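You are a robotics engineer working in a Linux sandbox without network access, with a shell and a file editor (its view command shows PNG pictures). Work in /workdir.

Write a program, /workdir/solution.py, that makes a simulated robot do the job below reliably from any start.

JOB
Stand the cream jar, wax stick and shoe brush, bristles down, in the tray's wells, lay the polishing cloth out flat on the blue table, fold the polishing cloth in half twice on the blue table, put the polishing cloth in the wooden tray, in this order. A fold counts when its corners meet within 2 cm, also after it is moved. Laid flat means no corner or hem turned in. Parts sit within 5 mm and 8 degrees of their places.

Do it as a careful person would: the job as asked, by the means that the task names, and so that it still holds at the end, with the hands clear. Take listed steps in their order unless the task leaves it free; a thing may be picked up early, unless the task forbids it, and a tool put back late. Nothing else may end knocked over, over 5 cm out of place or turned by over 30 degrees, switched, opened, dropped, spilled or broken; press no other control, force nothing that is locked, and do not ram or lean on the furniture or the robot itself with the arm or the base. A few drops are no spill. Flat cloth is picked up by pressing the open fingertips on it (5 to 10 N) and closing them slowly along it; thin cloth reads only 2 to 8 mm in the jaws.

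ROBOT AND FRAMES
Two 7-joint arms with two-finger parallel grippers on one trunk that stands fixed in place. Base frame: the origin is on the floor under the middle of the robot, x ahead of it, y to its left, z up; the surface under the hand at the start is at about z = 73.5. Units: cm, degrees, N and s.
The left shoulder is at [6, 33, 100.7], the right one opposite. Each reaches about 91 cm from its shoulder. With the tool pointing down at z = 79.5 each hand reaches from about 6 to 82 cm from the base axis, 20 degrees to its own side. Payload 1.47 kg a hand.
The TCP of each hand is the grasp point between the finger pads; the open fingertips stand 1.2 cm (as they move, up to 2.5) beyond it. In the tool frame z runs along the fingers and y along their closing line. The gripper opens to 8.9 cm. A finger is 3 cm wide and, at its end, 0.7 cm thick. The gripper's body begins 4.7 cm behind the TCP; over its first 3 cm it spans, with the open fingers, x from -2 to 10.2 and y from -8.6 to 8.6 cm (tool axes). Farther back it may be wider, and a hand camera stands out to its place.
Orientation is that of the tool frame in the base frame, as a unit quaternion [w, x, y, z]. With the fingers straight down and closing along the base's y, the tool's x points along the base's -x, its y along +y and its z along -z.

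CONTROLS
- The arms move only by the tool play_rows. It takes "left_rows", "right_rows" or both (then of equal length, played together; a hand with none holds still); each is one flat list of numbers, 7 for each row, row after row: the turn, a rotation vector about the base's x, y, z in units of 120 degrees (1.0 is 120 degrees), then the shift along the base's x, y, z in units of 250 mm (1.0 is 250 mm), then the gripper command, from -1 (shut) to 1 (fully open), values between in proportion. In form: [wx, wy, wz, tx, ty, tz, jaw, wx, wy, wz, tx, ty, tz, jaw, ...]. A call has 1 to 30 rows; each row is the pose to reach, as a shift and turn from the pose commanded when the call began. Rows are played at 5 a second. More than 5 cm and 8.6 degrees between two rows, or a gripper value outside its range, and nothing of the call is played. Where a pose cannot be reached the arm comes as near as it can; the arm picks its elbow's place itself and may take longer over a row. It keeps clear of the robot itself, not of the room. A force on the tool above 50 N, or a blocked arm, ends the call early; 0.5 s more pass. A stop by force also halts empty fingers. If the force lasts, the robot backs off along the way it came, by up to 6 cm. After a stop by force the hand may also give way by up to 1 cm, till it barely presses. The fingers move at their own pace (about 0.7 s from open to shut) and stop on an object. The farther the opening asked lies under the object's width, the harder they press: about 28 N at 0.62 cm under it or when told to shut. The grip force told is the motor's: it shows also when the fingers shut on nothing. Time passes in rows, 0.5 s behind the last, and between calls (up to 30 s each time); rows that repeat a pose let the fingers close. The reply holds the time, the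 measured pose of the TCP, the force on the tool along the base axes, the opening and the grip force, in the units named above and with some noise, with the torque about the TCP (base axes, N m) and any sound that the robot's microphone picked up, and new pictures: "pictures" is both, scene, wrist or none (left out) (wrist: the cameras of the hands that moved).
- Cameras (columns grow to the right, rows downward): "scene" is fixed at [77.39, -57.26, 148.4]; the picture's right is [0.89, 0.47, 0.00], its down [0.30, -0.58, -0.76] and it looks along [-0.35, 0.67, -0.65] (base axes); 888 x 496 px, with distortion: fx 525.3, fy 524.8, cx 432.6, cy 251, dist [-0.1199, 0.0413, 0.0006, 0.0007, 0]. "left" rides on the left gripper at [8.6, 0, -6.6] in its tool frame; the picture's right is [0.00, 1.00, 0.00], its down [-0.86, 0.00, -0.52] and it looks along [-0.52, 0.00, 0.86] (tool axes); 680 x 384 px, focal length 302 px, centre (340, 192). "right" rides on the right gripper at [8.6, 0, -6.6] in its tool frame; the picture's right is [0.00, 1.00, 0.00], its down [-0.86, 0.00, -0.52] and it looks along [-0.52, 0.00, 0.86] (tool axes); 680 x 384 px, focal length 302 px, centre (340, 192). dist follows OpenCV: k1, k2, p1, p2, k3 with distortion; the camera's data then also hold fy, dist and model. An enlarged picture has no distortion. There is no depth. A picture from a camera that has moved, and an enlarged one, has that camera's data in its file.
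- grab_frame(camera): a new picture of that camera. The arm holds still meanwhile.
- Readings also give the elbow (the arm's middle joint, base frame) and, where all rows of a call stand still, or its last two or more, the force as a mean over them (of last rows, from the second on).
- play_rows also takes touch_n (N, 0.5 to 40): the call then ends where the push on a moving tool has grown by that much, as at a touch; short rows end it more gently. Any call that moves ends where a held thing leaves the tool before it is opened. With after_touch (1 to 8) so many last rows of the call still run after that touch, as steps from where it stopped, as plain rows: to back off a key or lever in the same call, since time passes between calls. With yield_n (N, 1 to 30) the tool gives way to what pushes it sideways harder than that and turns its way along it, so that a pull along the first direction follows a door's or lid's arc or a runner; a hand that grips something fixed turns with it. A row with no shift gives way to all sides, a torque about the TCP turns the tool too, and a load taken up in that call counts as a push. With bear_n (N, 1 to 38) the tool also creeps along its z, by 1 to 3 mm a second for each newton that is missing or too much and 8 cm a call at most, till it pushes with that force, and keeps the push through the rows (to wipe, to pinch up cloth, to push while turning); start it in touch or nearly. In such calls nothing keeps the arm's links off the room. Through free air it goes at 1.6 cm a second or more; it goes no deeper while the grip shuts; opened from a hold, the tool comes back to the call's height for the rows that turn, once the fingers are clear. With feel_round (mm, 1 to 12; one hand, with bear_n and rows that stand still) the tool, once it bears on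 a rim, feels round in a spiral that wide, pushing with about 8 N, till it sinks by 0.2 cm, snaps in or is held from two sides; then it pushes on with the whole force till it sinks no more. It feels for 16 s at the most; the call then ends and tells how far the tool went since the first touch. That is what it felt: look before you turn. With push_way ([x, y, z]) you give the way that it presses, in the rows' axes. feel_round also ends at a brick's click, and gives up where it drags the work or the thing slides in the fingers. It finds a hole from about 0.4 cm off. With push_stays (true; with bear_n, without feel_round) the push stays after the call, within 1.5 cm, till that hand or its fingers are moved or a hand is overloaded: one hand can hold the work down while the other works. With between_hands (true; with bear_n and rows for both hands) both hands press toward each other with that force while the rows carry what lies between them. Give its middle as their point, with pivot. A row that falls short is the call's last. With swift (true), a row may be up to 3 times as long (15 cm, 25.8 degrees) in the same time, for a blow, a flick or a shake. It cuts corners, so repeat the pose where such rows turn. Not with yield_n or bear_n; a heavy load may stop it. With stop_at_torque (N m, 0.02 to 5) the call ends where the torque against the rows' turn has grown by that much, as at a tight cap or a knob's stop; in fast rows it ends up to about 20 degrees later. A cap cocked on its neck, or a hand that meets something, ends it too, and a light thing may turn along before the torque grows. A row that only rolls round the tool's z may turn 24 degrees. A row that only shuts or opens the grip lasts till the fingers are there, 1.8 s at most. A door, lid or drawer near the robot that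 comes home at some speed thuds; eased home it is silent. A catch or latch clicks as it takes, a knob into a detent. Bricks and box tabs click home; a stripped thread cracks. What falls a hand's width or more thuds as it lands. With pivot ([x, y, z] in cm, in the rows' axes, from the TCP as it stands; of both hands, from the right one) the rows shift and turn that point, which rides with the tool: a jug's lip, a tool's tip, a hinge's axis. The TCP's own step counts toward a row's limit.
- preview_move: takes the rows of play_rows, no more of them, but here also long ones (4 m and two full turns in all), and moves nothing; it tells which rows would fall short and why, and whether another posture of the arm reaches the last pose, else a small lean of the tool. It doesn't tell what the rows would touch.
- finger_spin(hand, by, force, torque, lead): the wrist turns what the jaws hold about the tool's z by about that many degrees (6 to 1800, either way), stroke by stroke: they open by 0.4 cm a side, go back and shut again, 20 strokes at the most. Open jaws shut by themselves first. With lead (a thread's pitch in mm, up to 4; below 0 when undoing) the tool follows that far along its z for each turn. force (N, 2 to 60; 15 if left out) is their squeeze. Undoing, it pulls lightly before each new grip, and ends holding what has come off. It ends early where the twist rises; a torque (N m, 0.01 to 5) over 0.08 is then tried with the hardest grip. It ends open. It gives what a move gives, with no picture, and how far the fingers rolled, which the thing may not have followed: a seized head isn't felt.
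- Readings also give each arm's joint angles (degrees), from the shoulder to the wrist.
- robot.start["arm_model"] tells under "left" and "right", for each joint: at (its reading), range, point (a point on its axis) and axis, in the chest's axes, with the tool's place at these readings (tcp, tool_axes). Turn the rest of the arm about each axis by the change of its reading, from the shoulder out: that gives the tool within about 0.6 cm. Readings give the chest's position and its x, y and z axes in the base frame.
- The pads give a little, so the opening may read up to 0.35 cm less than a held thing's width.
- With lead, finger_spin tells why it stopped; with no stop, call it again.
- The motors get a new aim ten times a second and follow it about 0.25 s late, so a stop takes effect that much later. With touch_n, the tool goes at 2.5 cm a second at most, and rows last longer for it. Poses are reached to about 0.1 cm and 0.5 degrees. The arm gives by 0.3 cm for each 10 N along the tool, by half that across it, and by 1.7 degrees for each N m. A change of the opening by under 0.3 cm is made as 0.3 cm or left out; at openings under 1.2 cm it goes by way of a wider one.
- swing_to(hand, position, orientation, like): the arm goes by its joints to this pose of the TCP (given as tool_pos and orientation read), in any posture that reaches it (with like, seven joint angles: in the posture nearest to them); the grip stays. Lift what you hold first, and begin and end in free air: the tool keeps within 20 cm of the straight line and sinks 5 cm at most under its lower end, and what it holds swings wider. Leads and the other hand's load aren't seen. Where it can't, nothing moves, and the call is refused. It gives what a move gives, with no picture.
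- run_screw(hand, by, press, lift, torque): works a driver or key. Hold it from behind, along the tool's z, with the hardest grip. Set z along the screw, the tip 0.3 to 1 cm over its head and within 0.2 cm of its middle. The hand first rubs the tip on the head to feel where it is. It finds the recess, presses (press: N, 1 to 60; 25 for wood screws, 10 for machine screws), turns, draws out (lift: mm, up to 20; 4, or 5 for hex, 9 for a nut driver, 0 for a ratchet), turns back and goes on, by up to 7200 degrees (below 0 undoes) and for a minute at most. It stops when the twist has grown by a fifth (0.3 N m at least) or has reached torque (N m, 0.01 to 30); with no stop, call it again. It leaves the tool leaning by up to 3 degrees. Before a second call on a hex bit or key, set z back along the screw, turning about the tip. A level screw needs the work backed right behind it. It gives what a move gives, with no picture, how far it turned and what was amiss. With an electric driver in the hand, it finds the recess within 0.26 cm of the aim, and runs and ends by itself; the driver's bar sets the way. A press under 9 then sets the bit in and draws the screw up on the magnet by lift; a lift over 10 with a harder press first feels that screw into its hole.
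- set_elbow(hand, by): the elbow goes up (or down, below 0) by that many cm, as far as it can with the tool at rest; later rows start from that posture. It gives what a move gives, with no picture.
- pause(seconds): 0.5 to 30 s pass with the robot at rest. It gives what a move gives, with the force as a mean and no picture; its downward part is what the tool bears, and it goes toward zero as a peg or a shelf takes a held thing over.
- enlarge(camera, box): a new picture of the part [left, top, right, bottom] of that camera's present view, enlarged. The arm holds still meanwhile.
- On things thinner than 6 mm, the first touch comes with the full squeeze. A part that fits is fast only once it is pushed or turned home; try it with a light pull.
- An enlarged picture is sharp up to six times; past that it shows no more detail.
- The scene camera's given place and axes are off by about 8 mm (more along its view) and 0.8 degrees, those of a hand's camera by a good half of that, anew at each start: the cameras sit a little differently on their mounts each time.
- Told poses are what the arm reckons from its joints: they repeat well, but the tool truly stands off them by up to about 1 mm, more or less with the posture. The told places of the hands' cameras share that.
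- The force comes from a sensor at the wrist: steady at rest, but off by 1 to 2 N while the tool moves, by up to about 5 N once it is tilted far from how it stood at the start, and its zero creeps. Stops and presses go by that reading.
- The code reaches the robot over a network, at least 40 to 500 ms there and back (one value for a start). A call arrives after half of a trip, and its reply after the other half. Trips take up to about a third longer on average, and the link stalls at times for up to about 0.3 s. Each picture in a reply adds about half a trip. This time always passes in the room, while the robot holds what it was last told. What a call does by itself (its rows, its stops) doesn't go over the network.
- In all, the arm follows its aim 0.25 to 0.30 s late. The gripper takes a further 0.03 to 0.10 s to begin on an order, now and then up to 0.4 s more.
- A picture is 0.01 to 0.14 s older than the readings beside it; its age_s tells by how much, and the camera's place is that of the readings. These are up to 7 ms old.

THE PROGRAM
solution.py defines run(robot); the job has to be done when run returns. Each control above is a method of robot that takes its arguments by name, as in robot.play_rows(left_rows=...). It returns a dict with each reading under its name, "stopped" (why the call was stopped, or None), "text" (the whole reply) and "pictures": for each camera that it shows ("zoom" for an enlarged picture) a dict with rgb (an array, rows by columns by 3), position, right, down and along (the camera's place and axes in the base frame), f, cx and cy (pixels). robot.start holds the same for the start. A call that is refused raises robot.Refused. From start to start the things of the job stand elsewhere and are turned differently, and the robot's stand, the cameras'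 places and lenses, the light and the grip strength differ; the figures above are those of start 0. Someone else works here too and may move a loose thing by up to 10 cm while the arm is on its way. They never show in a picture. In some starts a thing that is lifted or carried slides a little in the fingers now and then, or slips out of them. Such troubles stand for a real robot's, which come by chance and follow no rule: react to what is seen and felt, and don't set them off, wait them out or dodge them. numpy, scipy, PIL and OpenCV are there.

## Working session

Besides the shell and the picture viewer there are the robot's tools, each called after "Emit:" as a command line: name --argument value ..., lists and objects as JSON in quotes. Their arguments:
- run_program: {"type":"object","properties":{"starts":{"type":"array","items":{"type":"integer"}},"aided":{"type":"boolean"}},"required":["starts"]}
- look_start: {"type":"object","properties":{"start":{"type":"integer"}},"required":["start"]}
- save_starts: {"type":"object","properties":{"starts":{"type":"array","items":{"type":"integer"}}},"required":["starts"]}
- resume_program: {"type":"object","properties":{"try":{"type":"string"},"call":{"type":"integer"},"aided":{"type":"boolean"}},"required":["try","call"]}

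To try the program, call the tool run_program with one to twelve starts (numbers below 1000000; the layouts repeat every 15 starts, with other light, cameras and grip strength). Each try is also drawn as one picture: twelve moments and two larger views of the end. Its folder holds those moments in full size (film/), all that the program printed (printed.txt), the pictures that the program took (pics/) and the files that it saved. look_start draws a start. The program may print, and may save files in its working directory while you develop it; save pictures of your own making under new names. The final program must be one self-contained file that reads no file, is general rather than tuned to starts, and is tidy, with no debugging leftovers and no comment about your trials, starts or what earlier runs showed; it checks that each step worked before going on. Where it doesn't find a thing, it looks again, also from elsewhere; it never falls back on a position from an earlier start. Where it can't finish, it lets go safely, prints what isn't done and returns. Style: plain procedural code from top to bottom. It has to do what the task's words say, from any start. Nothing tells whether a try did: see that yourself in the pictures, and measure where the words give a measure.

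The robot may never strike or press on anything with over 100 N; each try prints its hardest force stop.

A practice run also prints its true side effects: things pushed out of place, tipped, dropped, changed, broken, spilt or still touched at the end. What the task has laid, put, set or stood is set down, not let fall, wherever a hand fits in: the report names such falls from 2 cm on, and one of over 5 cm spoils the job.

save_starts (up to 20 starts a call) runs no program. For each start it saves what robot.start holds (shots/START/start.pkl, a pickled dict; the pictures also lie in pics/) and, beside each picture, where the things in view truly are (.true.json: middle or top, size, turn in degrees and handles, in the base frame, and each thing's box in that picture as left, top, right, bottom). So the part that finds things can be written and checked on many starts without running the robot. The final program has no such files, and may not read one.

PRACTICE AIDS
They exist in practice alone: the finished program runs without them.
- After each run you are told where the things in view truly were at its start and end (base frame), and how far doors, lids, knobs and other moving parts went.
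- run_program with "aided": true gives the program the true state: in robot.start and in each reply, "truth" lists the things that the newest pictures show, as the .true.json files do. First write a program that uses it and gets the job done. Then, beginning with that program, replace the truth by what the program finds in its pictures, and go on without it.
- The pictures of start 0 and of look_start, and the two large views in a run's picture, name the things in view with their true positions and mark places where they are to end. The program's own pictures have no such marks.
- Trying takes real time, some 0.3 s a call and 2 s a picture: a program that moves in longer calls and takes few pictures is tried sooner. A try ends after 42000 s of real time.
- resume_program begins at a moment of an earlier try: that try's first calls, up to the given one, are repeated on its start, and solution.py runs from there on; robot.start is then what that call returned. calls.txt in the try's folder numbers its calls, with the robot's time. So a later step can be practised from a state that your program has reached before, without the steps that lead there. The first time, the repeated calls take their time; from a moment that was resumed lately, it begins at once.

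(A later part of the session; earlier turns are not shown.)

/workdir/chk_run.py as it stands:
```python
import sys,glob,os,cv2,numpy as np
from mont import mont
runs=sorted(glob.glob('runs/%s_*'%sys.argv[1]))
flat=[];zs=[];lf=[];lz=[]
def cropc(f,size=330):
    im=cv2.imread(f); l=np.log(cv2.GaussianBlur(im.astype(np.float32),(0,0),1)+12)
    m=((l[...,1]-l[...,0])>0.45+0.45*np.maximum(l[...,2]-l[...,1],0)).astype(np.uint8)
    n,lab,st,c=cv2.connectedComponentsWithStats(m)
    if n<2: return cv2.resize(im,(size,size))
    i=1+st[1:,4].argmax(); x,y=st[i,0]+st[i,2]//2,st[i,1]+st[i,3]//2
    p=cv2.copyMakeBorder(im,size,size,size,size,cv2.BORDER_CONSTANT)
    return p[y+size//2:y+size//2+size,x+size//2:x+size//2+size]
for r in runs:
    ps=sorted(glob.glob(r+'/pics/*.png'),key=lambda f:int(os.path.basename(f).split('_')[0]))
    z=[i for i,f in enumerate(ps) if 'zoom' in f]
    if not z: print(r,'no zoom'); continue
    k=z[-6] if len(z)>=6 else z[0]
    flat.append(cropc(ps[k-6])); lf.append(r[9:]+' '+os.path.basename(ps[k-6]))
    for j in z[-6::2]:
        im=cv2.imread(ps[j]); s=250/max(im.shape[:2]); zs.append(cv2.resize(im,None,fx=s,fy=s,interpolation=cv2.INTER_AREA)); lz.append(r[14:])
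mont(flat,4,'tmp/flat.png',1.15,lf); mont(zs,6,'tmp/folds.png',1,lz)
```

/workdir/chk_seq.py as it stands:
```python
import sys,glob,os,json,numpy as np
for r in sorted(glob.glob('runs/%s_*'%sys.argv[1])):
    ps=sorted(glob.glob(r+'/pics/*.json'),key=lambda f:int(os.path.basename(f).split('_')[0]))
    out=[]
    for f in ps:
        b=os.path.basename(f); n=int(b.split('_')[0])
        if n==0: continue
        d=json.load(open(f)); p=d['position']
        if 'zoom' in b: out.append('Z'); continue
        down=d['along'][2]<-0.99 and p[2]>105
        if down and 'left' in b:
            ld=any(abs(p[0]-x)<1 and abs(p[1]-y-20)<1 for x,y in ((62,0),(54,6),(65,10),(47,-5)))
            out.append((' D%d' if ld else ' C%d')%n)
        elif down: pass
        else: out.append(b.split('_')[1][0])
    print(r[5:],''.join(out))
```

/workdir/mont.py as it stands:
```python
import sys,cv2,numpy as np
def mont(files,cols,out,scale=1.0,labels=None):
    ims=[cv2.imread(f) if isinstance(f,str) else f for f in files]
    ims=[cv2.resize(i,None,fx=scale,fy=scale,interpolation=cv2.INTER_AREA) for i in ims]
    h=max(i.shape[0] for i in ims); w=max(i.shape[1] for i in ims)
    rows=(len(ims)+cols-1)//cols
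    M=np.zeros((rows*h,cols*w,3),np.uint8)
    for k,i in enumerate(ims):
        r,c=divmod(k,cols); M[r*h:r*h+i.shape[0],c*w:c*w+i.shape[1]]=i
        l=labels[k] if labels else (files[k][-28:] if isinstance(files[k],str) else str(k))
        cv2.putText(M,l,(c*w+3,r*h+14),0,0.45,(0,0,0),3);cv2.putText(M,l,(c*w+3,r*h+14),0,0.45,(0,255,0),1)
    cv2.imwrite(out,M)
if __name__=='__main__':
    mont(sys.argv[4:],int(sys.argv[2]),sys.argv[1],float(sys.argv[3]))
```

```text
truly, at the end (base frame, cm): shoe brush middle [61.8, 24.8, 75.8], turned 90.0 degrees; cream jar middle [61.8, 17.0, 76.1], turned 143.0 degrees; wax stick middle [61.7, 12.1, 77.0], turned 176.0 degrees; polishing cloth middle [49.0, 20.3, 74.5], its own corners [[42.2, 27.5, 74.4], [41.9, 27.4, 74.7], [42.1, 27.5, 74.7], [42.2, 27.4, 74.2]], 26% lying open; blue table top [59.0, 0.5, 73.5], turned 0.0 degrees; wooden tray top [48.5, 20.0, 74.1], turned -90.0 degrees; small punch middle [35.4, 40.0, 76.5], turned -90.0 degrees; small punch middle [39.8, 40.0, 76.5], turned -90.0 degrees; medium punch middle [37.6, 44.0, 76.5], turned -90.0 degrees; medium punch middle [33.2, 44.0, 76.5], turned -90.0 degrees; small punch middle [44.2, 40.0, 76.5], turned -90.0 degrees; large punch middle [42.0, 44.0, 76.5], turned -90.0 degrees; medium punch middle [46.4, 44.0, 76.5], turned -90.0 degrees; medium punch middle [48.6, 40.0, 76.5], turned -90.0 degrees; small punch middle [50.8, 44.0, 76.5], turned -90.0 degrees; punch rack middle [42.0, 42.0, 74.6], turned -90.0 degrees
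truly, parts that move: ninth strap end turns from 0 (shut) to 125 (open) degrees: 125 at the start, 125 to 125 on the way, 125 at the end; eighth strap end turns from 0 (shut) to 125 (open) degrees: 125 at the start, 125 to 125 on the way, 125 at the end; fifth strap end turns from 0 (shut) to 125 (open) degrees: 125 at the start, 125 to 125 on the way, 125 at the end; seventh strap end turns from 0 (shut) to 125 (open) degrees: 125 at the start, 125 to 125 on the way, 125 at the end; sixth strap end turns from 0 (shut) to 125 (open) degrees: 125 at the start, 125 to 125 on the way, 125 at the end; first strap end turns from 0 (shut) to 125 (open) degrees: 125 at the start, 125 to 125 on the way, 125 at the end; second strap end turns from 0 (shut) to 125 (open) degrees: 125 at the start, 125 to 125 on the way, 125 at the end; third strap end turns from 0 (shut) to 125 (open) degrees: 125 at the start, 125 to 125 on the way, 125 at the end

start 132: the program ran to its end; ended at 1873 s after 858 calls; force stops 0; side effects: none; picture: runs/098_start132/film.png
truly, at the start (base frame, cm): shoe brush middle [76.9, -9.8, 75.2], turned -32.0 degrees; cream jar middle [72.2, 18.8, 75.5], turned -43.0 degrees; wax stick middle [74.6, 28.5, 76.4], turned -138.0 degrees; polishing cloth middle [67.2, -11.2, 75.8], its own corners [[68.8, 0.6, 74.0], [66.4, -11.3, 73.6], [74.5, -16.0, 73.6], [65.5, -5.5, 77.9]], 18% lying open; blue table top [59.0, 0.5, 73.5], turned 0.0 degrees; wooden tray top [48.5, 20.0, 74.1], turned -90.0 degrees; top plate middle [37.2, 59.5, 75.8], turned -90.0 degrees; guide plate middle [29.0, 59.5, 75.3], turned -90.0 degrees; ninth strap end middle [58.6, -38.8, 82.3], turned to 125.0 degrees (shut 0.0, open 125.0); medium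 punch middle [33.2, 44.0, 76.5], turned -90.0 degrees; medium punch middle [37.6, 44.0, 76.5], turned -90.0 degrees; die base middle [46.5, 59.5, 78.6], turned -90.0 degrees; first strap end middle [62.2, -38.3, 82.2], turned to 125.0 degrees (shut 0.0, open 125.0); large punch middle [42.0, 44.0, 76.5], turned -90.0 degrees; small punch middle [35.4, 40.0, 76.5], turned -90.0 degrees; medium punch middle [46.4, 44.0, 76.5], turned -90.0 degrees
truly, at the end (base frame, cm): shoe brush middle [61.7, 24.8, 75.8], turned 90.0 degrees; cream jar middle [61.8, 16.8, 76.1], turned -133.0 degrees; wax stick middle [61.8, 12.1, 77.0], turned -137.0 degrees; polishing cloth middle [48.9, 20.3, 74.6], its own corners [[41.7, 27.1, 74.9], [41.9, 27.0, 75.3], [42.3, 27.2, 75.3], [42.2, 27.2, 74.5]], 26% lying open; blue table top [59.0, 0.5, 73.5], turned 0.0 degrees; wooden tray top [48.5, 20.0, 74.1], turned -90.0 degrees; small punch middle [35.4, 40.0, 76.5], turned -90.0 degrees; small punch middle [39.8, 40.0, 76.5], turned -90.0 degrees; medium punch middle [37.6, 44.0, 76.5], turned -90.0 degrees; medium punch middle [33.2, 44.0, 76.5], turned -90.0 degrees; small punch middle [44.2, 40.0, 76.5], turned -90.0 degrees; large punch middle [42.0, 44.0, 76.5], turned -90.0 degrees; medium punch middle [46.4, 44.0, 76.5], turned -90.0 degrees; medium punch middle [48.6, 40.0, 76.5], turned -90.0 degrees; small punch middle [50.8, 44.0, 76.5], turned -90.0 degrees; punch rack middle [42.0, 42.0, 74.6], turned -90.0 degrees
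truly, parts that move: ninth strap end turns from 0 (shut) to 125 (open) degrees: 125 at the start, 125 to 125 on the way, 125 at the end; first strap end turns from 0 (shut) to 125 (open) degrees: 125 at the start, 125 to 125 on the way, 125 at the end; second strap end turns from 0 (shut) to 125 (open) degrees: 125 at the start, 125 to 125 on the way, 125 at the end; eighth strap end turns from 0 (shut) to 125 (open) degrees: 125 at the start, 125 to 125 on the way, 125 at the end; third strap end turns from 0 (shut) to 125 (open) degrees: 125 at the start, 125 to 125 on the way, 125 at the end; fourth strap end turns from 0 (shut) to 125 (open) degrees: 125 at the start, 125 to 125 on the way, 125 at the end; fifth strap end turns from 0 (shut) to 125 (open) degrees: 125 at the start, 125 to 125 on the way, 125 at the end; seventh strap end turns from 0 (shut) to 125 (open) degrees: 125 at the start, 125 to 125 on the way, 125 at the end

start 133: the program ran to its end; ended at 546 s after 262 calls; force stops 0; side effects: none; picture: runs/098_start133/film.png
truly, at the start (base frame, cm): shoe brush middle [72.0, 30.5, 75.2], turned 135.0 degrees; cream jar middle [77.2, 21.7, 75.5], turned 130.0 degrees; wax stick middle [68.0, 3.1, 76.4], turned -13.0 degrees; polishing cloth middle [71.0, -16.1, 75.5], its own corners [[68.2, -5.7, 73.6], [71.0, -16.7, 73.6], [81.0, -24.3, 75.4], [65.9, -11.2, 76.1]], 19% lying open; blue table top [59.0, 0.5, 73.5], turned 0.0 degrees; wooden tray top [48.5, 20.0, 74.1], turned -90.0 degrees; ninth strap end middle [58.6, -38.8, 82.3], turned to 125.0 degrees (shut 0.0, open 125.0); wooden tray middle [52.0, 20.0, 74.8], turned -90.0 degrees; small punch middle [39.8, 40.0, 76.5], turned -90.0 degrees;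 small punch middle [44.2, 40.0, 76.5], turned -90.0 degrees; small punch middle [35.4, 40.0, 76.5], turned -90.0 degrees; medium punch middle [48.6, 40.0, 76.5], turned -90.0 degrees; first strap end middle [62.2, -38.3, 82.2], turned to 125.0 degrees (shut 0.0, open 125.0); second strap end middle [64.5, -38.3, 82.2], turned to 125.0 degrees (shut 0.0, open 125.0); medium punch middle [37.6, 44.0, 76.5], turned -90.0 degrees; large punch middle [42.0, 44.0, 76.5], turned -90.0 degrees
truly, at the end (base frame, cm): shoe brush middle [61.7, 24.7, 75.8], turned 90.0 degrees; cream jar middle [61.8, 17.0, 76.1], turned 115.0 degrees; wax stick middle [61.8, 12.1, 77.0], turned -104.0 degrees; polishing cloth middle [48.9, 20.3, 74.5], its own corners [[42.1, 27.5, 74.9], [41.9, 27.0, 74.2], [41.9, 27.1, 74.3], [41.9, 27.3, 74.8]], 25% lying open; blue table top [59.0, 0.5, 73.5], turned 0.0 degrees; wooden tray top [48.5, 20.0, 74.1], turned -90.0 degrees; small punch middle [35.4, 40.0, 76.5], turned -90.0 degrees; small punch middle [39.8, 40.0, 76.5], turned -90.0 degrees; medium punch middle [37.6, 44.0, 76.5], turned -90.0 degrees; medium punch middle [33.2, 44.0, 76.5], turned -90.0 degrees; small punch middle [44.2, 40.0, 76.5], turned -90.0 degrees; large punch middle [42.0, 44.0, 76.5], turned -90.0 degrees; medium punch middle [46.4, 44.0, 76.5], turned -90.0 degrees; medium punch middle [48.6, 40.0, 76.5], turned -90.0 degrees; small punch middle [50.8, 44.0, 76.5], turned -90.0 degrees; punch rack middle [42.0, 42.0, 74.6], turned -90.0 degrees
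truly, parts that move: ninth strap end turns from 0 (shut) to 125 (open) degrees: 125 at the start, 125 to 125 on the way, 125 at the end; first strap end turns from 0 (shut) to 125 (open) degrees: 125 at the start, 125 to 125 on the way, 125 at the end; second strap end turns from 0 (shut) to 125 (open) degrees: 125 at the start, 125 to 125 on the way, 125 at the end; eighth strap end turns from 0 (shut) to 125 (open) degrees: 125 at the start, 125 to 125 on the way, 125 at the end; third strap end turns from 0 (shut) to 125 (open) degrees: 125 at the start, 125 to 125 on the way, 125 at the end; fourth strap end turns from 0 (shut) to 125 (open) degrees: 125 at the start, 125 to 125 on the way, 125 at the end; fifth strap end turns from 0 (shut) to 125 (open) degrees: 125 at the start, 125 to 125 on the way, 125 at the end; seventh strap end turns from 0 (shut) to 125 (open) degrees: 125 at the start, 125 to 125 on the way, 125 at the end

start 134: the program ran to its end; ended at 620 s after 303 calls; force stops 0; side effects: none; picture: runs/098_start134/film.png
truly, at the start (base frame, cm): shoe brush middle [73.4, 25.8, 75.2], turned -177.0 degrees; cream jar middle [74.3, 32.4, 75.5], turned 174.0 degrees; wax stick middle [66.2, -4.9, 76.4], turned 50.0 degrees; polishing cloth middle [75.0, 0.0, 75.8], its own corners [[72.2, 10.0, 73.6], [72.5, -1.1, 73.6], [84.3, -7.2, 75.3], [70.6, 2.5, 73.7]], 17% lying open; blue table top [59.0, 5.5, 73.5], turned 0.0 degrees; wooden tray top [48.5, 25.0, 74.1], turned -90.0 degrees; small punch middle [44.2, 45.0, 76.5], turned -90.0 degrees; small punch middle [39.8, 45.0, 76.5], turned -90.0 degrees; medium punch middle [48.6, 45.0, 76.5], turned -90.0 degrees; small punch middle [35.4, 45.0, 76.5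], turned -90.0 degrees; ninth strap end middle [58.6, -33.8, 82.3], turned to 125.0 degrees (shut 0.0, open 125.0); wooden tray middle [52.0, 25.0, 74.8], turned -90.0 degrees; medium punch middle [46.4, 49.0, 76.5], turned -90.0 degrees; large punch middle [42.0, 49.0, 76.5], turned -90.0 degrees; medium punch middle [37.6, 49.0, 76.5], turned -90.0 degrees; small punch middle [50.8, 49.0, 76.5], turned -90.0 degrees
truly, at the end (base frame, cm): shoe brush middle [61.8, 29.6, 75.8], turned 90.0 degrees; cream jar middle [61.8, 22.0, 76.1], turned -142.0 degrees; wax stick middle [61.8, 17.1, 77.0], turned -40.0 degrees; polishing cloth middle [48.9, 25.3, 74.5], its own corners [[41.9, 32.1, 74.9], [41.7, 32.1, 74.8], [42.2, 32.2, 74.4], [42.2, 32.2, 74.2]], 25% lying open; blue table top [59.0, 5.5, 73.5], turned 0.0 degrees; wooden tray top [48.5, 25.0, 74.1], turned -90.0 degrees; small punch middle [35.4, 45.0, 76.5], turned -90.0 degrees; small punch middle [39.8, 45.0, 76.5], turned -90.0 degrees; medium punch middle [37.6, 49.0, 76.5], turned -90.0 degrees; small punch middle [44.2, 45.0, 76.5], turned -90.0 degrees; medium punch middle [33.2, 49.0, 76.5], turned -90.0 degrees; large punch middle [42.0, 49.0, 76.5], turned -90.0 degrees; medium punch middle [46.4, 49.0, 76.5], turned -90.0 degrees; medium punch middle [48.6, 45.0, 76.5], turned -90.0 degrees; punch rack middle [42.0, 47.0, 74.6], turned -90.0 degrees; small punch middle [50.8, 49.0, 76.5], turned -90.0 degrees
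truly, parts that move: ninth strap end turns from 0 (shut) to 125 (open) degrees: 125 at the start, 125 to 125 on the way, 125 at the end; eighth strap end turns from 0 (shut) to 125 (open) degrees: 125 at the start, 125 to 125 on the way, 125 at the end; seventh strap end turns from 0 (shut) to 125 (open) degrees: 125 at the start, 125 to 125 on the way, 125 at the end; sixth strap end turns from 0 (shut) to 125 (open) degrees: 125 at the start, 125 to 125 on the way, 125 at the end; first strap end turns from 0 (shut) to 125 (open) degrees: 125 at the start, 125 to 125 on the way, 125 at the end; second strap end turns from 0 (shut) to 125 (open) degrees: 125 at the start, 125 to 125 on the way, 125 at the end; third strap end turns from 0 (shut) to 125 (open) degrees: 125 at the start, 125 to 125 on the way, 125 at the end; fourth strap end turns from 0 (shut) to 125 (open) degrees: 125 at the start, 125 to 125 on the way, 125 at the end

start 135: the program ran to its end; ended at 734 s after 385 calls; force stops 0; side effects: none; picture: runs/098_start135/film.png
truly, at the start (base frame, cm): shoe brush middle [71.0, 24.0, 75.2], turned -90.0 degrees; cream jar middle [75.2, 15.1, 75.5], turned -47.0 degrees; wax stick middle [76.1, 22.1, 76.4], turned -179.0 degrees; polishing cloth middle [77.2, -7.7, 75.4], its own corners [[71.5, 2.2, 73.6], [76.1, -6.4, 73.6], [88.1, -13.0, 70.6], [70.2, -8.4, 73.8]], 25% lying open; blue table top [59.0, 0.5, 73.5], turned 0.0 degrees; wooden tray top [48.5, 20.0, 74.1], turned -90.0 degrees; guide plate middle [29.0, 59.5, 75.3], turned -90.0 degrees; top plate middle [37.2, 59.5, 75.8], turned -90.0 degrees; rib rest middle [29.0, 59.5, 74.1], turned -90.0 degrees; die base middle [46.5, 59.5, 78.6], turned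 -90.0 degrees; medium punch middle [33.2, 44.0, 76.5], turned -90.0 degrees; medium punch middle [37.6, 44.0, 76.5], turned -90.0 degrees; large punch middle [42.0, 44.0, 76.5], turned -90.0 degrees; small punch middle [35.4, 40.0, 76.5], turned -90.0 degrees; medium punch middle [46.4, 44.0, 76.5], turned -90.0 degrees; small punch middle [39.8, 40.0, 76.5], turned -90.0 degrees
truly, at the end (base frame, cm): shoe brush middle [61.8, 24.7, 75.8], turned -90.0 degrees; cream jar middle [61.8, 17.1, 76.1], turned -137.0 degrees; wax stick middle [61.8, 12.3, 77.0], turned 98.0 degrees; polishing cloth middle [49.1, 20.5, 74.5], its own corners [[42.1, 27.2, 75.0], [42.3, 27.6, 74.2], [42.0, 27.6, 74.4], [42.0, 27.5, 74.8]], 26% lying open; blue table top [59.0, 0.5, 73.5], turned 0.0 degrees; wooden tray top [48.5, 20.0, 74.1], turned -90.0 degrees; small punch middle [35.4, 40.0, 76.5], turned -90.0 degrees; small punch middle [39.8, 40.0, 76.5], turned -90.0 degrees; medium punch middle [37.6, 44.0, 76.5], turned -90.0 degrees; medium punch middle [33.2, 44.0, 76.5], turned -90.0 degrees; small punch middle [44.2, 40.0, 76.5], turned -90.0 degrees; large punch middle [42.0, 44.0, 76.5], turned -90.0 degrees; medium punch middle [46.4, 44.0, 76.5], turned -90.0 degrees; medium punch middle [48.6, 40.0, 76.5], turned -90.0 degrees; small punch middle [50.8, 44.0, 76.5], turned -90.0 degrees; punch rack middle [42.0, 42.0, 74.6], turned -90.0 degrees
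truly, parts that move: ninth strap end turns from 0 (shut) to 125 (open) degrees: 125 at the start, 125 to 125 on the way, 125 at the end; eighth strap end turns from 0 (shut) to 125 (open) degrees: 125 at the start, 125 to 125 on the way, 125 at the end; fourth strap end turns from 0 (shut) to 125 (open) degrees: 125 at the start, 125 to 125 on the way, 125 at the end; fifth strap end turns from 0 (shut) to 125 (open) degrees: 125 at the start, 125 to 125 on the way, 125 at the end; seventh strap end turns from 0 (shut) to 125 (open) degrees: 125 at the start, 125 to 125 on the way, 125 at the end; sixth strap end turns from 0 (shut) to 125 (open) degrees: 125 at the start, 125 to 125 on the way, 125 at the end; first strap end turns from 0 (shut) to 125 (open) degrees: 125 at the start, 125 to 125 on the way, 125 at the end; second strap end turns from 0 (shut) to 125 (open) degrees: 125 at the start, 125 to 125 on the way, 125 at the end

start 136: the program ran to its end; ended at 962 s after 402 calls; force stops 0; side effects: none; picture: runs/098_start136/film.png
truly, at the start (base frame, cm): shoe brush middle [75.9, 37.6, 75.2], turned 32.0 degrees; cream jar middle [76.0, 16.3, 75.5], turned 49.0 degrees; wax stick middle [66.1, -6.2, 76.4], turned -87.0 degrees; polishing cloth middle [73.0, -2.6, 75.9], its own corners [[70.3, 7.6, 73.6], [71.5, -3.2, 73.6], [82.5, -8.7, 75.2], [67.8, -1.5, 73.6]], 18% lying open; blue table top [59.0, 5.5, 73.5], turned 0.0 degrees; wooden tray top [48.5, 25.0, 74.1], turned -90.0 degrees; ninth strap end middle [58.6, -33.8, 82.3], turned to 125.0 degrees (shut 0.0, open 125.0); first strap end middle [62.2, -33.3, 82.2], turned to 125.0 degrees (shut 0.0, open 125.0); guide plate middle [29.0, 64.5, 75.3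], turned -90.0 degrees; top plate middle [37.2, 64.5, 75.8], turned -90.0 degrees; medium punch middle [33.2, 49.0, 76.5], turned -90.0 degrees; medium punch middle [37.6, 49.0, 76.5], turned -90.0 degrees; third strap end middle [67.0, -33.7, 82.2], turned to 125.0 degrees (shut 0.0, open 125.0); small punch middle [35.4, 45.0, 76.5], turned -90.0 degrees; large punch middle [42.0, 49.0, 76.5], turned -90.0 degrees; eighth strap end middle [58.6, -40.2, 82.3], turned to 125.0 degrees (shut 0.0, open 125.0)
truly, at the end (base frame, cm): shoe brush middle [61.8, 29.8, 75.8], turned 90.0 degrees; cream jar middle [61.7, 22.0, 76.1], turned 19.0 degrees; wax stick middle [61.7, 17.1, 77.0], turned 166.0 degrees; polishing cloth middle [48.8, 25.5, 74.5], its own corners [[41.7, 31.9, 75.1], [41.4, 32.1, 75.0], [41.2, 32.3, 74.5], [42.0, 32.1, 74.3]], 26% lying open; blue table top [59.0, 5.5, 73.5], turned 0.0 degrees; wooden tray top [48.5, 25.0, 74.1], turned -90.0 degrees; small punch middle [35.4, 45.0, 76.5], turned -90.0 degrees; small punch middle [39.8, 45.0, 76.5], turned -90.0 degrees; medium punch middle [37.6, 49.0, 76.5], turned -90.0 degrees; small punch middle [44.2, 45.0, 76.5], turned -90.0 degrees; medium punch middle [33.2, 49.0, 76.5], turned -90.0 degrees; large punch middle [42.0, 49.0, 76.5], turned -90.0 degrees; medium punch middle [46.4, 49.0, 76.5], turned -90.0 degrees; medium punch middle [48.6, 45.0, 76.5], turned -90.0 degrees; punch rack middle [42.0, 47.0, 74.6], turned -90.0 degrees; small punch middle [50.8, 49.0, 76.5], turned -90.0 degrees
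truly, parts that move: ninth strap end turns from 0 (shut) to 125 (open) degrees: 125 at the start, 125 to 125 on the way, 125 at the end; first strap end turns from 0 (shut) to 125 (open) degrees: 125 at the start, 125 to 125 on the way, 125 at the end; third strap end turns from 0 (shut) to 125 (open) degrees: 125 at the start, 125 to 125 on the way, 125 at the end; eighth strap end turns from 0 (shut) to 125 (open) degrees: 125 at the start, 125 to 125 on the way, 125 at the end; seventh strap end turns from 0 (shut) to 125 (open) degrees: 125 at the start, 125 to 125 on the way, 125 at the end; sixth strap end turns from 0 (shut) to 125 (open) degrees: 125 at the start, 125 to 125 on the way, 125 at the end; fourth strap end turns from 0 (shut) to 125 (open) degrees: 125 at the start, 125 to 125 on the way, 125 at the end; fifth strap end turns from 0 (shut) to 125 (open) degrees: 125 at the start, 125 to 125 on the way, 125 at the end

start 137: the program ran to its end; ended at 610 s after 291 calls; force stops 0; side effects: none; picture: runs/098_start137/film.png
truly, at the start (base frame, cm): shoe brush middle [65.9, 1.7, 75.2], turned 147.0 degrees; cream jar middle [70.6, 29.3, 75.5], turned 35.0 degrees; wax stick middle [69.6, 22.3, 76.4], turned -26.0 degrees; polishing cloth middle [81.1, -12.8, 75.2], its own corners [[78.6, -1.9, 73.6], [81.9, -11.7, 73.6], [87.3, -21.4, 68.1], [73.6, -14.4, 73.6]], 19% lying open; blue table top [59.0, 0.5, 73.5], turned 0.0 degrees; wooden tray top [48.5, 20.0, 74.1], turned -90.0 degrees; top plate middle [37.2, 59.5, 75.8], turned -90.0 degrees; guide plate middle [29.0, 59.5, 75.3], turned -90.0 degrees; rib rest middle [29.0, 59.5, 74.1], turned -90.0 degrees; medium punch middle [33.2, 44.0, 76.5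], turned -90.0 degrees; die base middle [46.5, 59.5, 78.6], turned -90.0 degrees; medium punch middle [37.6, 44.0, 76.5], turned -90.0 degrees; large punch middle [42.0, 44.0, 76.5], turned -90.0 degrees; small punch middle [35.4, 40.0, 76.5], turned -90.0 degrees; medium punch middle [46.4, 44.0, 76.5], turned -90.0 degrees; small punch middle [39.8, 40.0, 76.5], turned -90.0 degrees
truly, at the end (base frame, cm): shoe brush middle [61.8, 24.6, 75.8], turned 90.0 degrees; cream jar middle [61.8, 16.9, 76.1], turned -55.0 degrees; wax stick middle [61.8, 12.1, 77.0], turned -116.0 degrees; polishing cloth middle [49.0, 20.2, 74.5], its own corners [[42.0, 27.2, 74.7], [42.0, 27.2, 74.5], [42.3, 27.4, 74.9], [42.1, 27.1, 74.8]], 24% lying open; blue table top [59.0, 0.5, 73.5], turned 0.0 degrees; wooden tray top [48.5, 20.0, 74.1], turned -90.0 degrees; small punch middle [35.4, 40.0, 76.5], turned -90.0 degrees; small punch middle [39.8, 40.0, 76.5], turned -90.0 degrees; medium punch middle [37.6, 44.0, 76.5], turned -90.0 degrees; medium punch middle [33.2, 44.0, 76.5], turned -90.0 degrees; small punch middle [44.2, 40.0, 76.5], turned -90.0 degrees; large punch middle [42.0, 44.0, 76.5], turned -90.0 degrees; medium punch middle [46.4, 44.0, 76.5], turned -90.0 degrees; medium punch middle [48.6, 40.0, 76.5], turned -90.0 degrees; small punch middle [50.8, 44.0, 76.5], turned -90.0 degrees; punch rack middle [42.0, 42.0, 74.6], turned -90.0 degrees
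truly, parts that move: ninth strap end turns from 0 (shut) to 125 (open) degrees: 125 at the start, 125 to 125 on the way, 125 at the end; first strap end turns from 0 (shut) to 125 (open) degrees: 125 at the start, 125 to 125 on the way, 125 at the end; second strap end turns from 0 (shut) to 125 (open) degrees: 125 at the start, 125 to 125 on the way, 125 at the end; eighth strap end turns from 0 (shut) to 125 (open) degrees: 125 at the start, 125 to 125 on the way, 125 at the end; third strap end turns from 0 (shut) to 125 (open) degrees: 125 at the start, 125 to 125 on the way, 125 at the end; fourth strap end turns from 0 (shut) to 125 (open) degrees: 125 at the start, 125 to 125 on the way, 125 at the end; fifth strap end turns from 0 (shut) to 125 (open) degrees: 125 at the start, 125 to 125 on the way, 125 at the end; seventh strap end turns from 0 (shut) to 125 (open) degrees: 125 at the start, 125 to 125 on the way, 125 at the end

start 138: the program ran to its end; ended at 530 s after 273 calls; force stops 0; side effects: none; picture: runs/098_start138/film.png
truly, at the start (base frame, cm): shoe brush middle [75.7, -3.3, 75.2], turned -40.0 degrees; cream jar middle [71.9, -20.2, 75.5], turned 167.0 degrees; wax stick middle [52.4, -11.0, 76.4], turned 103.0 degrees; polishing cloth middle [67.2, -18.1, 75.4], its own corners [[65.7, -7.0, 73.6], [68.6, -16.3, 73.6], [76.6, -29.5, 74.0], [58.5, -17.2, 73.7]], 29% lying open; blue table top [59.0, -9.5, 73.5], turned 0.0 degrees; wooden tray top [48.5, 10.0, 74.1], turned -90.0 degrees; ninth strap end middle [58.6, -48.8, 82.3], turned to 125.0 degrees (shut 0.0, open 125.0); first strap end middle [62.2, -48.3, 82.2], turned to 125.0 degrees (shut 0.0, open 125.0); second strap end middle [64.5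, -48.3, 82.2], turned to 125.0 degrees (shut 0.0, open 125.0); eighth strap end middle [58.6, -55.2, 82.3], turned to 125.0 degrees (shut 0.0, open 125.0); small punch middle [35.4, 30.0, 76.5], turned -90.0 degrees; small punch middle [39.8, 30.0, 76.5], turned -90.0 degrees; small punch middle [44.2, 30.0, 76.5], turned -90.0 degrees; third strap end middle [67.0, -48.7, 82.2], turned to 125.0 degrees (shut 0.0, open 125.0); seventh strap end middle [62.9, -55.6, 82.2], turned to 125.0 degrees (shut 0.0, open 125.0); medium punch middle [48.6, 30.0, 76.5], turned -90.0 degrees
truly, at the end (base frame, cm): shoe brush middle [61.7, 14.8, 75.8], turned -90.0 degrees; cream jar middle [61.8, 7.1, 76.1], turned -103.0 degrees; wax stick middle [61.7, 2.1, 77.0], turned 15.0 degrees; polishing cloth middle [49.1, 10.1, 74.6], its own corners [[42.0, 17.1, 74.6], [42.2, 17.1, 74.8], [42.4, 17.0, 75.0], [42.0, 16.9, 74.3]], 24% lying open; blue table top [59.0, -9.5, 73.5], turned 0.0 degrees; wooden tray top [48.5, 10.0, 74.1], turned -90.0 degrees; medium punch middle [37.6, 34.0, 76.5], turned -90.0 degrees; medium punch middle [33.2, 34.0, 76.5], turned -90.0 degrees; large punch middle [42.0, 34.0, 76.5], turned -90.0 degrees; small punch middle [35.4, 30.0, 76.5], turned -90.0 degrees; small punch middle [39.8, 30.0, 76.5], turned -90.0 degrees; medium punch middle [46.4, 34.0, 76.5], turned -90.0 degrees; top plate middle [37.2, 49.5, 75.8], turned -90.0 degrees; small punch middle [44.2, 30.0, 76.5], turned -90.0 degrees; guide plate middle [29.0, 49.5, 75.3], turned -90.0 degrees; small punch middle [50.8, 34.0, 76.5], turned -90.0 degrees
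truly, parts that move: ninth strap end turns from 0 (shut) to 125 (open) degrees: 125 at the start, 125 to 125 on the way, 125 at the end; first strap end turns from 0 (shut) to 125 (open) degrees: 125 at the start, 125 to 125 on the way, 125 at the end; second strap end turns from 0 (shut) to 125 (open) degrees: 125 at the start, 125 to 125 on the way, 125 at the end; eighth strap end turns from 0 (shut) to 125 (open) degrees: 125 at the start, 125 to 125 on the way, 125 at the end; third strap end turns from 0 (shut) to 125 (open) degrees: 125 at the start, 125 to 125 on the way, 125 at the end; seventh strap end turns from 0 (shut) to 125 (open) degrees: 125 at the start, 125 to 125 on the way, 125 at the end; fourth strap end turns from 0 (shut) to 125 (open) degrees: 125 at the start, 125 to 125 on the way, 125 at the end; fifth strap end turns from 0 (shut) to 125 (open) degrees: 125 at the start, 125 to 125 on the way, 125 at the end

start 139: the program ran to its end; ended at 501 s after 263 calls; force stops 0; side effects: none; picture: runs/098_start139/film.png
truly, at the start (base frame, cm): shoe brush middle [74.9, 19.0, 75.2], turned 50.0 degrees; cream jar middle [66.7, 6.1, 75.5], turned 164.0 degrees; wax stick middle [69.4, 30.2, 76.4], turned -64.0 degrees; polishing cloth middle [76.6, -6.1, 75.2], its own corners [[73.5, 3.8, 73.6], [76.9, -4.7, 73.6], [86.9, -15.0, 73.4], [70.6, -2.5, 73.8]], 20% lying open; blue table top [59.0, 5.5, 73.5], turned 0.0 degrees; wooden tray top [48.5, 25.0, 74.1], turned -90.0 degrees; wooden tray middle [52.0, 25.0, 74.8], turned -90.0 degrees; small punch middle [39.8, 45.0, 76.5], turned -90.0 degrees; small punch middle [44.2, 45.0, 76.5], turned -90.0 degrees; small punch middle [35.4, 45.0, 76.5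], turned -90.0 degrees; medium punch middle [48.6, 45.0, 76.5], turned -90.0 degrees; ninth strap end middle [58.6, -33.8, 82.3], turned to 125.0 degrees (shut 0.0, open 125.0); medium punch middle [37.6, 49.0, 76.5], turned -90.0 degrees; large punch middle [42.0, 49.0, 76.5], turned -90.0 degrees; medium punch middle [46.4, 49.0, 76.5], turned -90.0 degrees; medium punch middle [33.2, 49.0, 76.5], turned -90.0 degrees
truly, at the end (base frame, cm): shoe brush middle [61.8, 29.8, 75.8], turned 90.0 degrees; cream jar middle [61.8, 21.9, 76.1], turned 75.0 degrees; wax stick middle [61.8, 17.1, 77.0], turned -161.0 degrees; polishing cloth middle [49.1, 25.3, 74.5], its own corners [[42.0, 32.3, 75.1], [42.1, 32.2, 74.2], [42.1, 32.3, 74.4], [42.1, 32.3, 74.9]], 25% lying open; blue table top [59.0, 5.5, 73.5], turned 0.0 degrees; wooden tray top [48.5, 25.0, 74.1], turned -90.0 degrees; small punch middle [35.4, 45.0, 76.5], turned -90.0 degrees; small punch middle [39.8, 45.0, 76.5], turned -90.0 degrees; medium punch middle [37.6, 49.0, 76.5], turned -90.0 degrees; small punch middle [44.2, 45.0, 76.5], turned -90.0 degrees; medium punch middle [33.2, 49.0, 76.5], turned -90.0 degrees; large punch middle [42.0, 49.0, 76.5], turned -90.0 degrees; medium punch middle [46.4, 49.0, 76.5], turned -90.0 degrees; medium punch middle [48.6, 45.0, 76.5], turned -90.0 degrees; punch rack middle [42.0, 47.0, 74.6], turned -90.0 degrees; small punch middle [50.8, 49.0, 76.5], turned -90.0 degrees
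truly, parts that move: ninth strap end turns from 0 (shut) to 125 (open) degrees: 125 at the start, 125 to 125 on the way, 125 at the end; eighth strap end turns from 0 (shut) to 125 (open) degrees: 125 at the start, 125 to 125 on the way, 125 at the end; seventh strap end turns from 0 (shut) to 125 (open) degrees: 125 at the start, 125 to 125 on the way, 125 at the end; sixth strap end turns from 0 (shut) to 125 (open) degrees: 125 at the start, 125 to 125 on the way, 125 at the end; fifth strap end turns from 0 (shut) to 125 (open) degrees: 125 at the start, 125 to 125 on the way, 125 at the end; first strap end turns from 0 (shut) to 125 (open) degrees: 125 at the start, 125 to 125 on the way, 125 at the end; second strap end turns from 0 (shut) to 125 (open) degrees: 125 at the start, 125 to 125 on the way, 125 at the end; third strap end turns from 0 (shut) to 125 (open) degrees: 125 at the start, 125 to 125 on the way, 125 at the end
```

```bash
cd /workdir && for d in runs/098_start*; do cat $d/printed.txt; done; python3 chk_seq.py 098; python3 chk_run.py 098
```

```text
098_start126  D5rllrr D30lllll D54r D69lllll D100lllll C122l C161l C183l C190l C212l C231l C253l C275l C298l C318r C332l C353l C376l C396r C409l C430l C448 C450ZZr C463lrlrlr C490 C492ZZr C506lrr C520lrlrlr C547 C551 C553ZZ
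098_start129  D5rllrr D30lllll D55lllll D82lllll C105l C129l C152l C175l C197l C218r C234l C255l C274 C276ZZr C289lrlrlr C316 C318ZZr C333lrr C347lrlrlr C374 C378 C380ZZ
098_start130  D4rllrr D29lllll D53lllll D79lllll C102r C123l C147l C169l C192l C213l C232 C234ZZr C247lrlrlr C275 C277ZZ C282l C300l C321l C343l C364l C384l C406l C426l C444 C446ZZr C458lrr C473lrlrlr C499 C501ZZr C516lrr C530lrlrlr C557 C561 C563ZZ
098_start131  D4rllrr D29lllll D54lllll D79lllllll C107l C131l C154l C176l C198l C219l C239 C241ZZr C254lrlrlr C282 C284ZZr C299lrr C313lrlrlr C341 C345 C347ZZ
098_start132  D5rllrr D30lllll D55lllll D81lll D101lll D118lllll C140r C160r C179l C203l C226r C256r C275l C296r C304r C322r C340l C361l C379l C401l C422l C458l C479l C500l C521l C542l C562l C590l C611l C632l C668l C696l C716l C736l C755l C776l C793 C795ZZr C808lrr C821lrlrlr C848 C850ZZr C864r C874lrr C887lrlrlr C914 C918 C920ZZ
098_start133  D5rllrr D30lllll D55lllll D80lllll C104l C128l C151l C172l C192 C194ZZr C207lrlrlr C235 C237ZZr C253lrr C267lrlrlr C295 C299 C301ZZ
098_start134  D5rllrr D35lllllll D65lllll D89lll D108lllll C130r C150l C173l C196l C218l C238 C240ZZr C253lrlrlr C281 C283ZZr C297lrr C311lrlrlr C339 C343 C345ZZ
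098_start135  D4rllrr D29lllll D53lllll D79lllll C102l C126l C148l C168l C191l C212l C227l C249l C270l C291l C308 C310ZZr C323lrr C338lrlrlr C365 C367ZZr C382lrr C396lrlrlr C423 C427 C429ZZ
098_start136  D4rllrr D29lllll D55lllll D81lll D101ll D118lllll C140r C162l C184l C208l C229l C259l C279l C298 C300ZZr C312lrr C327lrlrlr C355 C357ZZr C371lrr C384lr C403lrr C418lrlrlr C445 C449 C451ZZ
098_start137  D4rllrr D29lllll D54lllll D78lllll C102r C124l C146l C168l C183l C204l C223 C225ZZr C238lrlrlr C266 C268ZZr C283lrr C297lrlrlr C325 C329 C331ZZ
098_start138  D6rllrr D31r D45rrrrr D71lllll D94lllll C116l C140l C162l C184l C202 C204ZZr C219lrlrlr C247 C249ZZr C265lrr C279lrlrlr C306 C310 C312ZZ
098_start139  D5rllrr D30lllll D54lllll D79lllll C103l C128l C151l C172l C190 C192ZZr C207lrlrlr C235 C237ZZr C251lrr C265lrlrlr C293 C297 C299ZZ
```

View /workdir/tmp/flat.png

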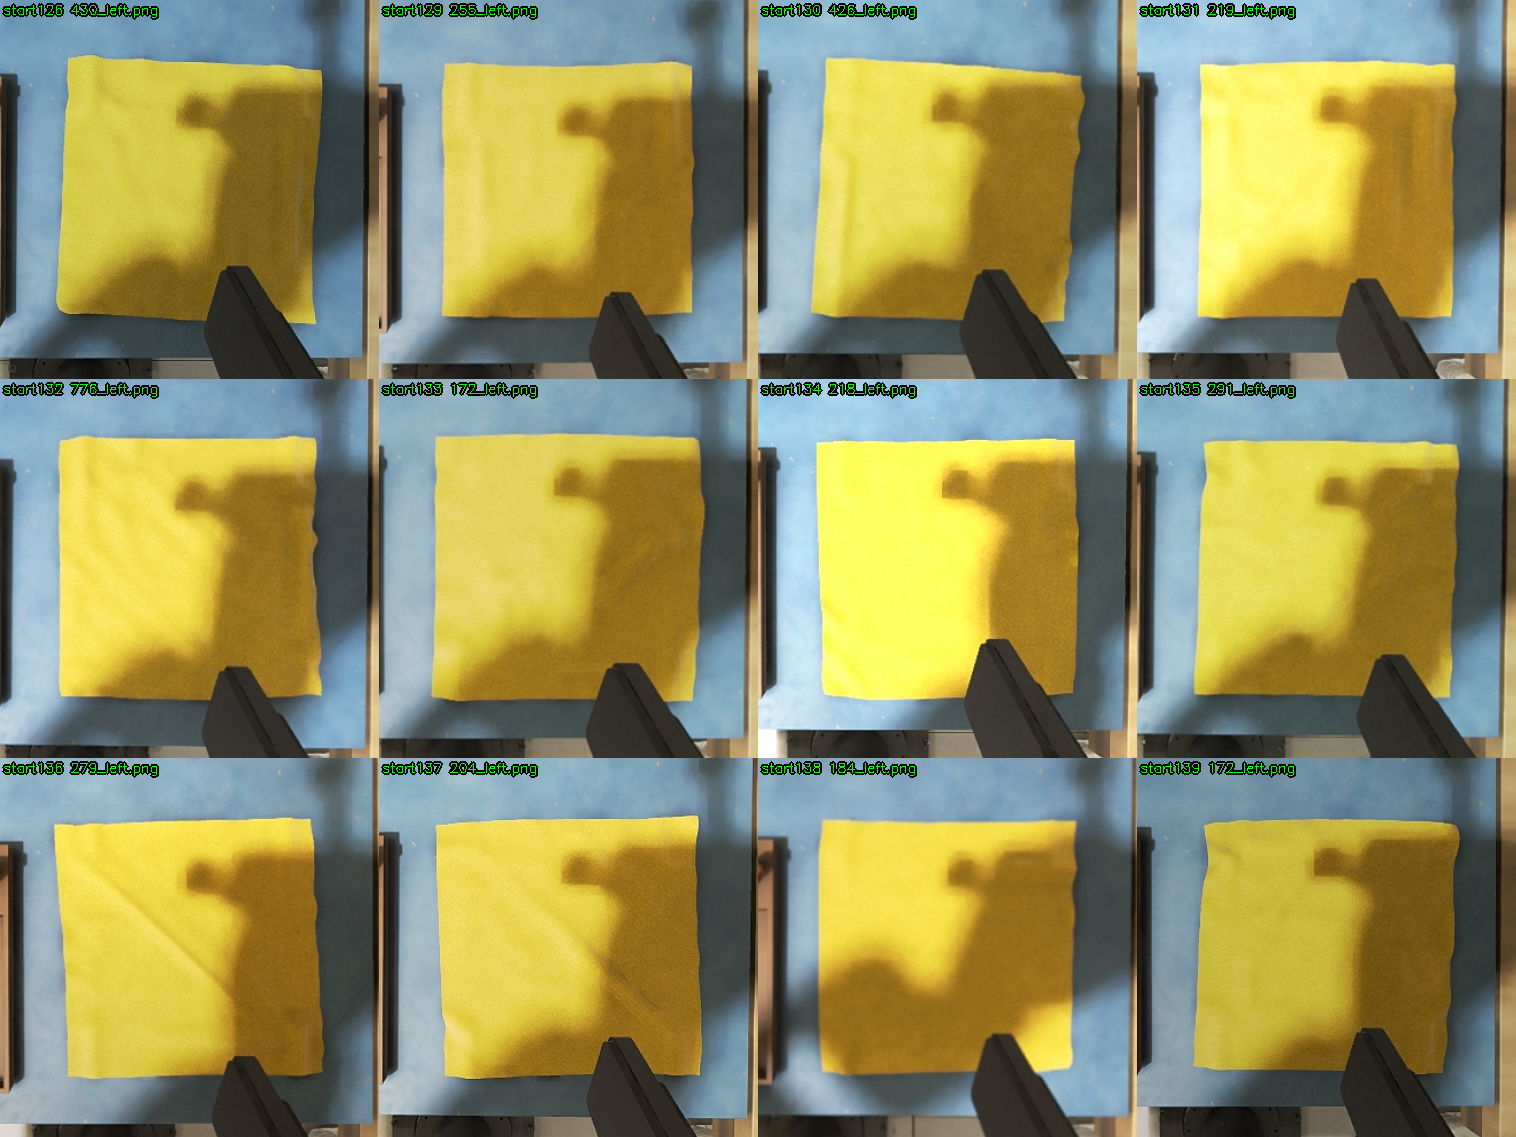

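View /workdir/tmp/folds.png

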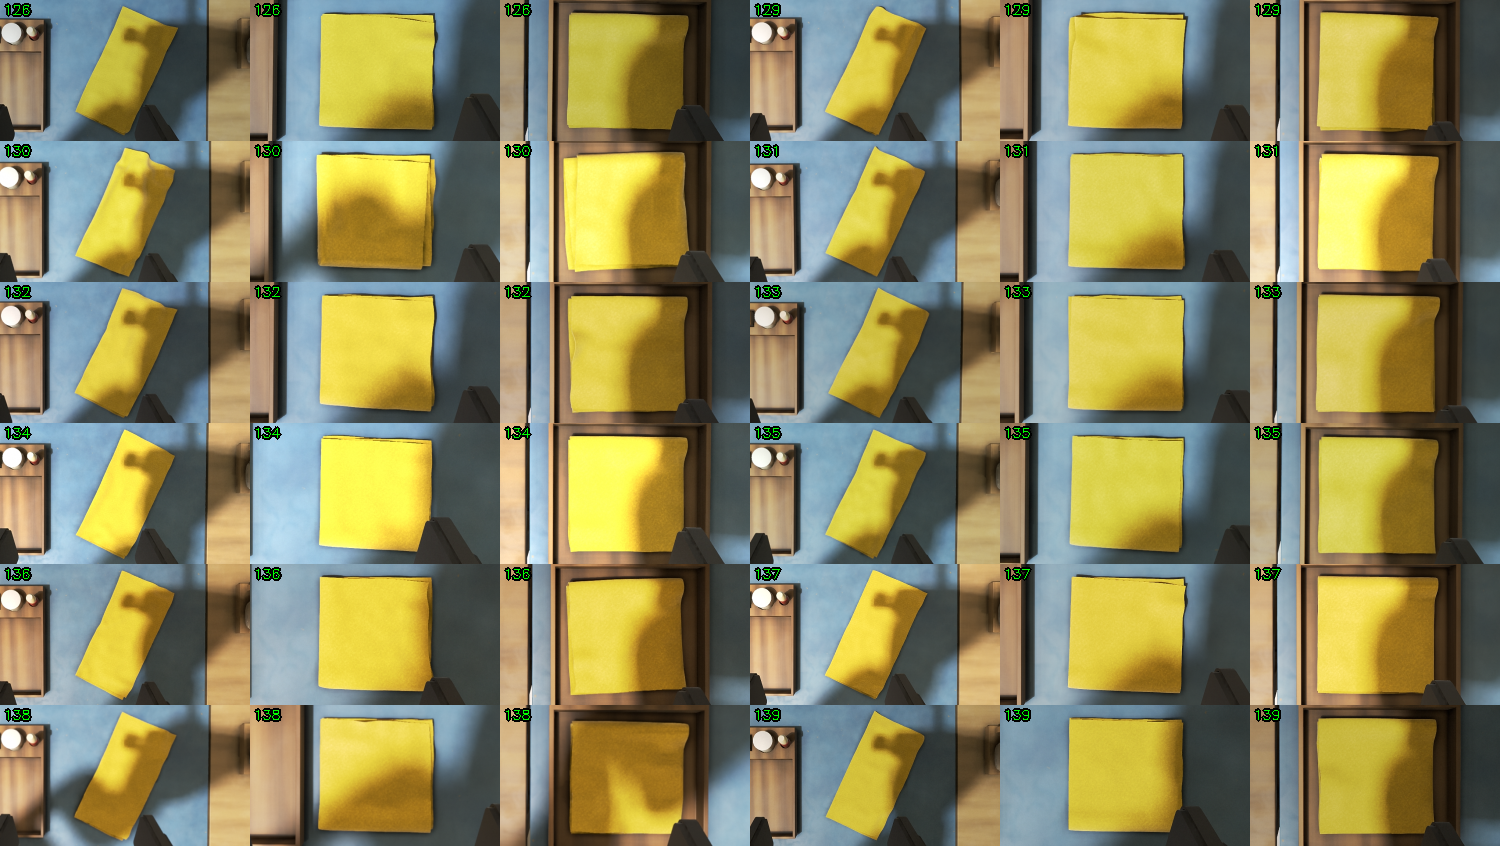

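```bash
cd /workdir && R=runs/098_start130/pics; ls $R | grep zoom.png | tr '\n' ' '; python3 - <<'E'
import cv2,glob,os
from mont import mont
fs=sorted(glob.glob('runs/098_start130/pics/*zoom.png'))
ims=[]
for f in fs:
    im=cv2.imread(f); print(im.shape); h,w=im.shape[:2]; im=im[:, w//2-h*5//8:w//2+h*5//8]; ims.append(cv2.resize(im,(480,384),interpolation=cv2.INTER_AREA))
mont(ims,4,'tmp/a.png',1,[os.path.basename(f) for f in fs])
E
```

```text
235_zoom.png 237_zoom.png 278_zoom.png 280_zoom.png 447_zoom.png 449_zoom.png 502_zoom.png 504_zoom.png 564_zoom.png 566_zoom.png (384, 680, 3)
(384, 680, 3)
(384, 680, 3)
(384, 680, 3)
(384, 680, 3)
(384, 680, 3)
(384, 680, 3)
(384, 680, 3)
(384, 680, 3)
(384, 680, 3)
```

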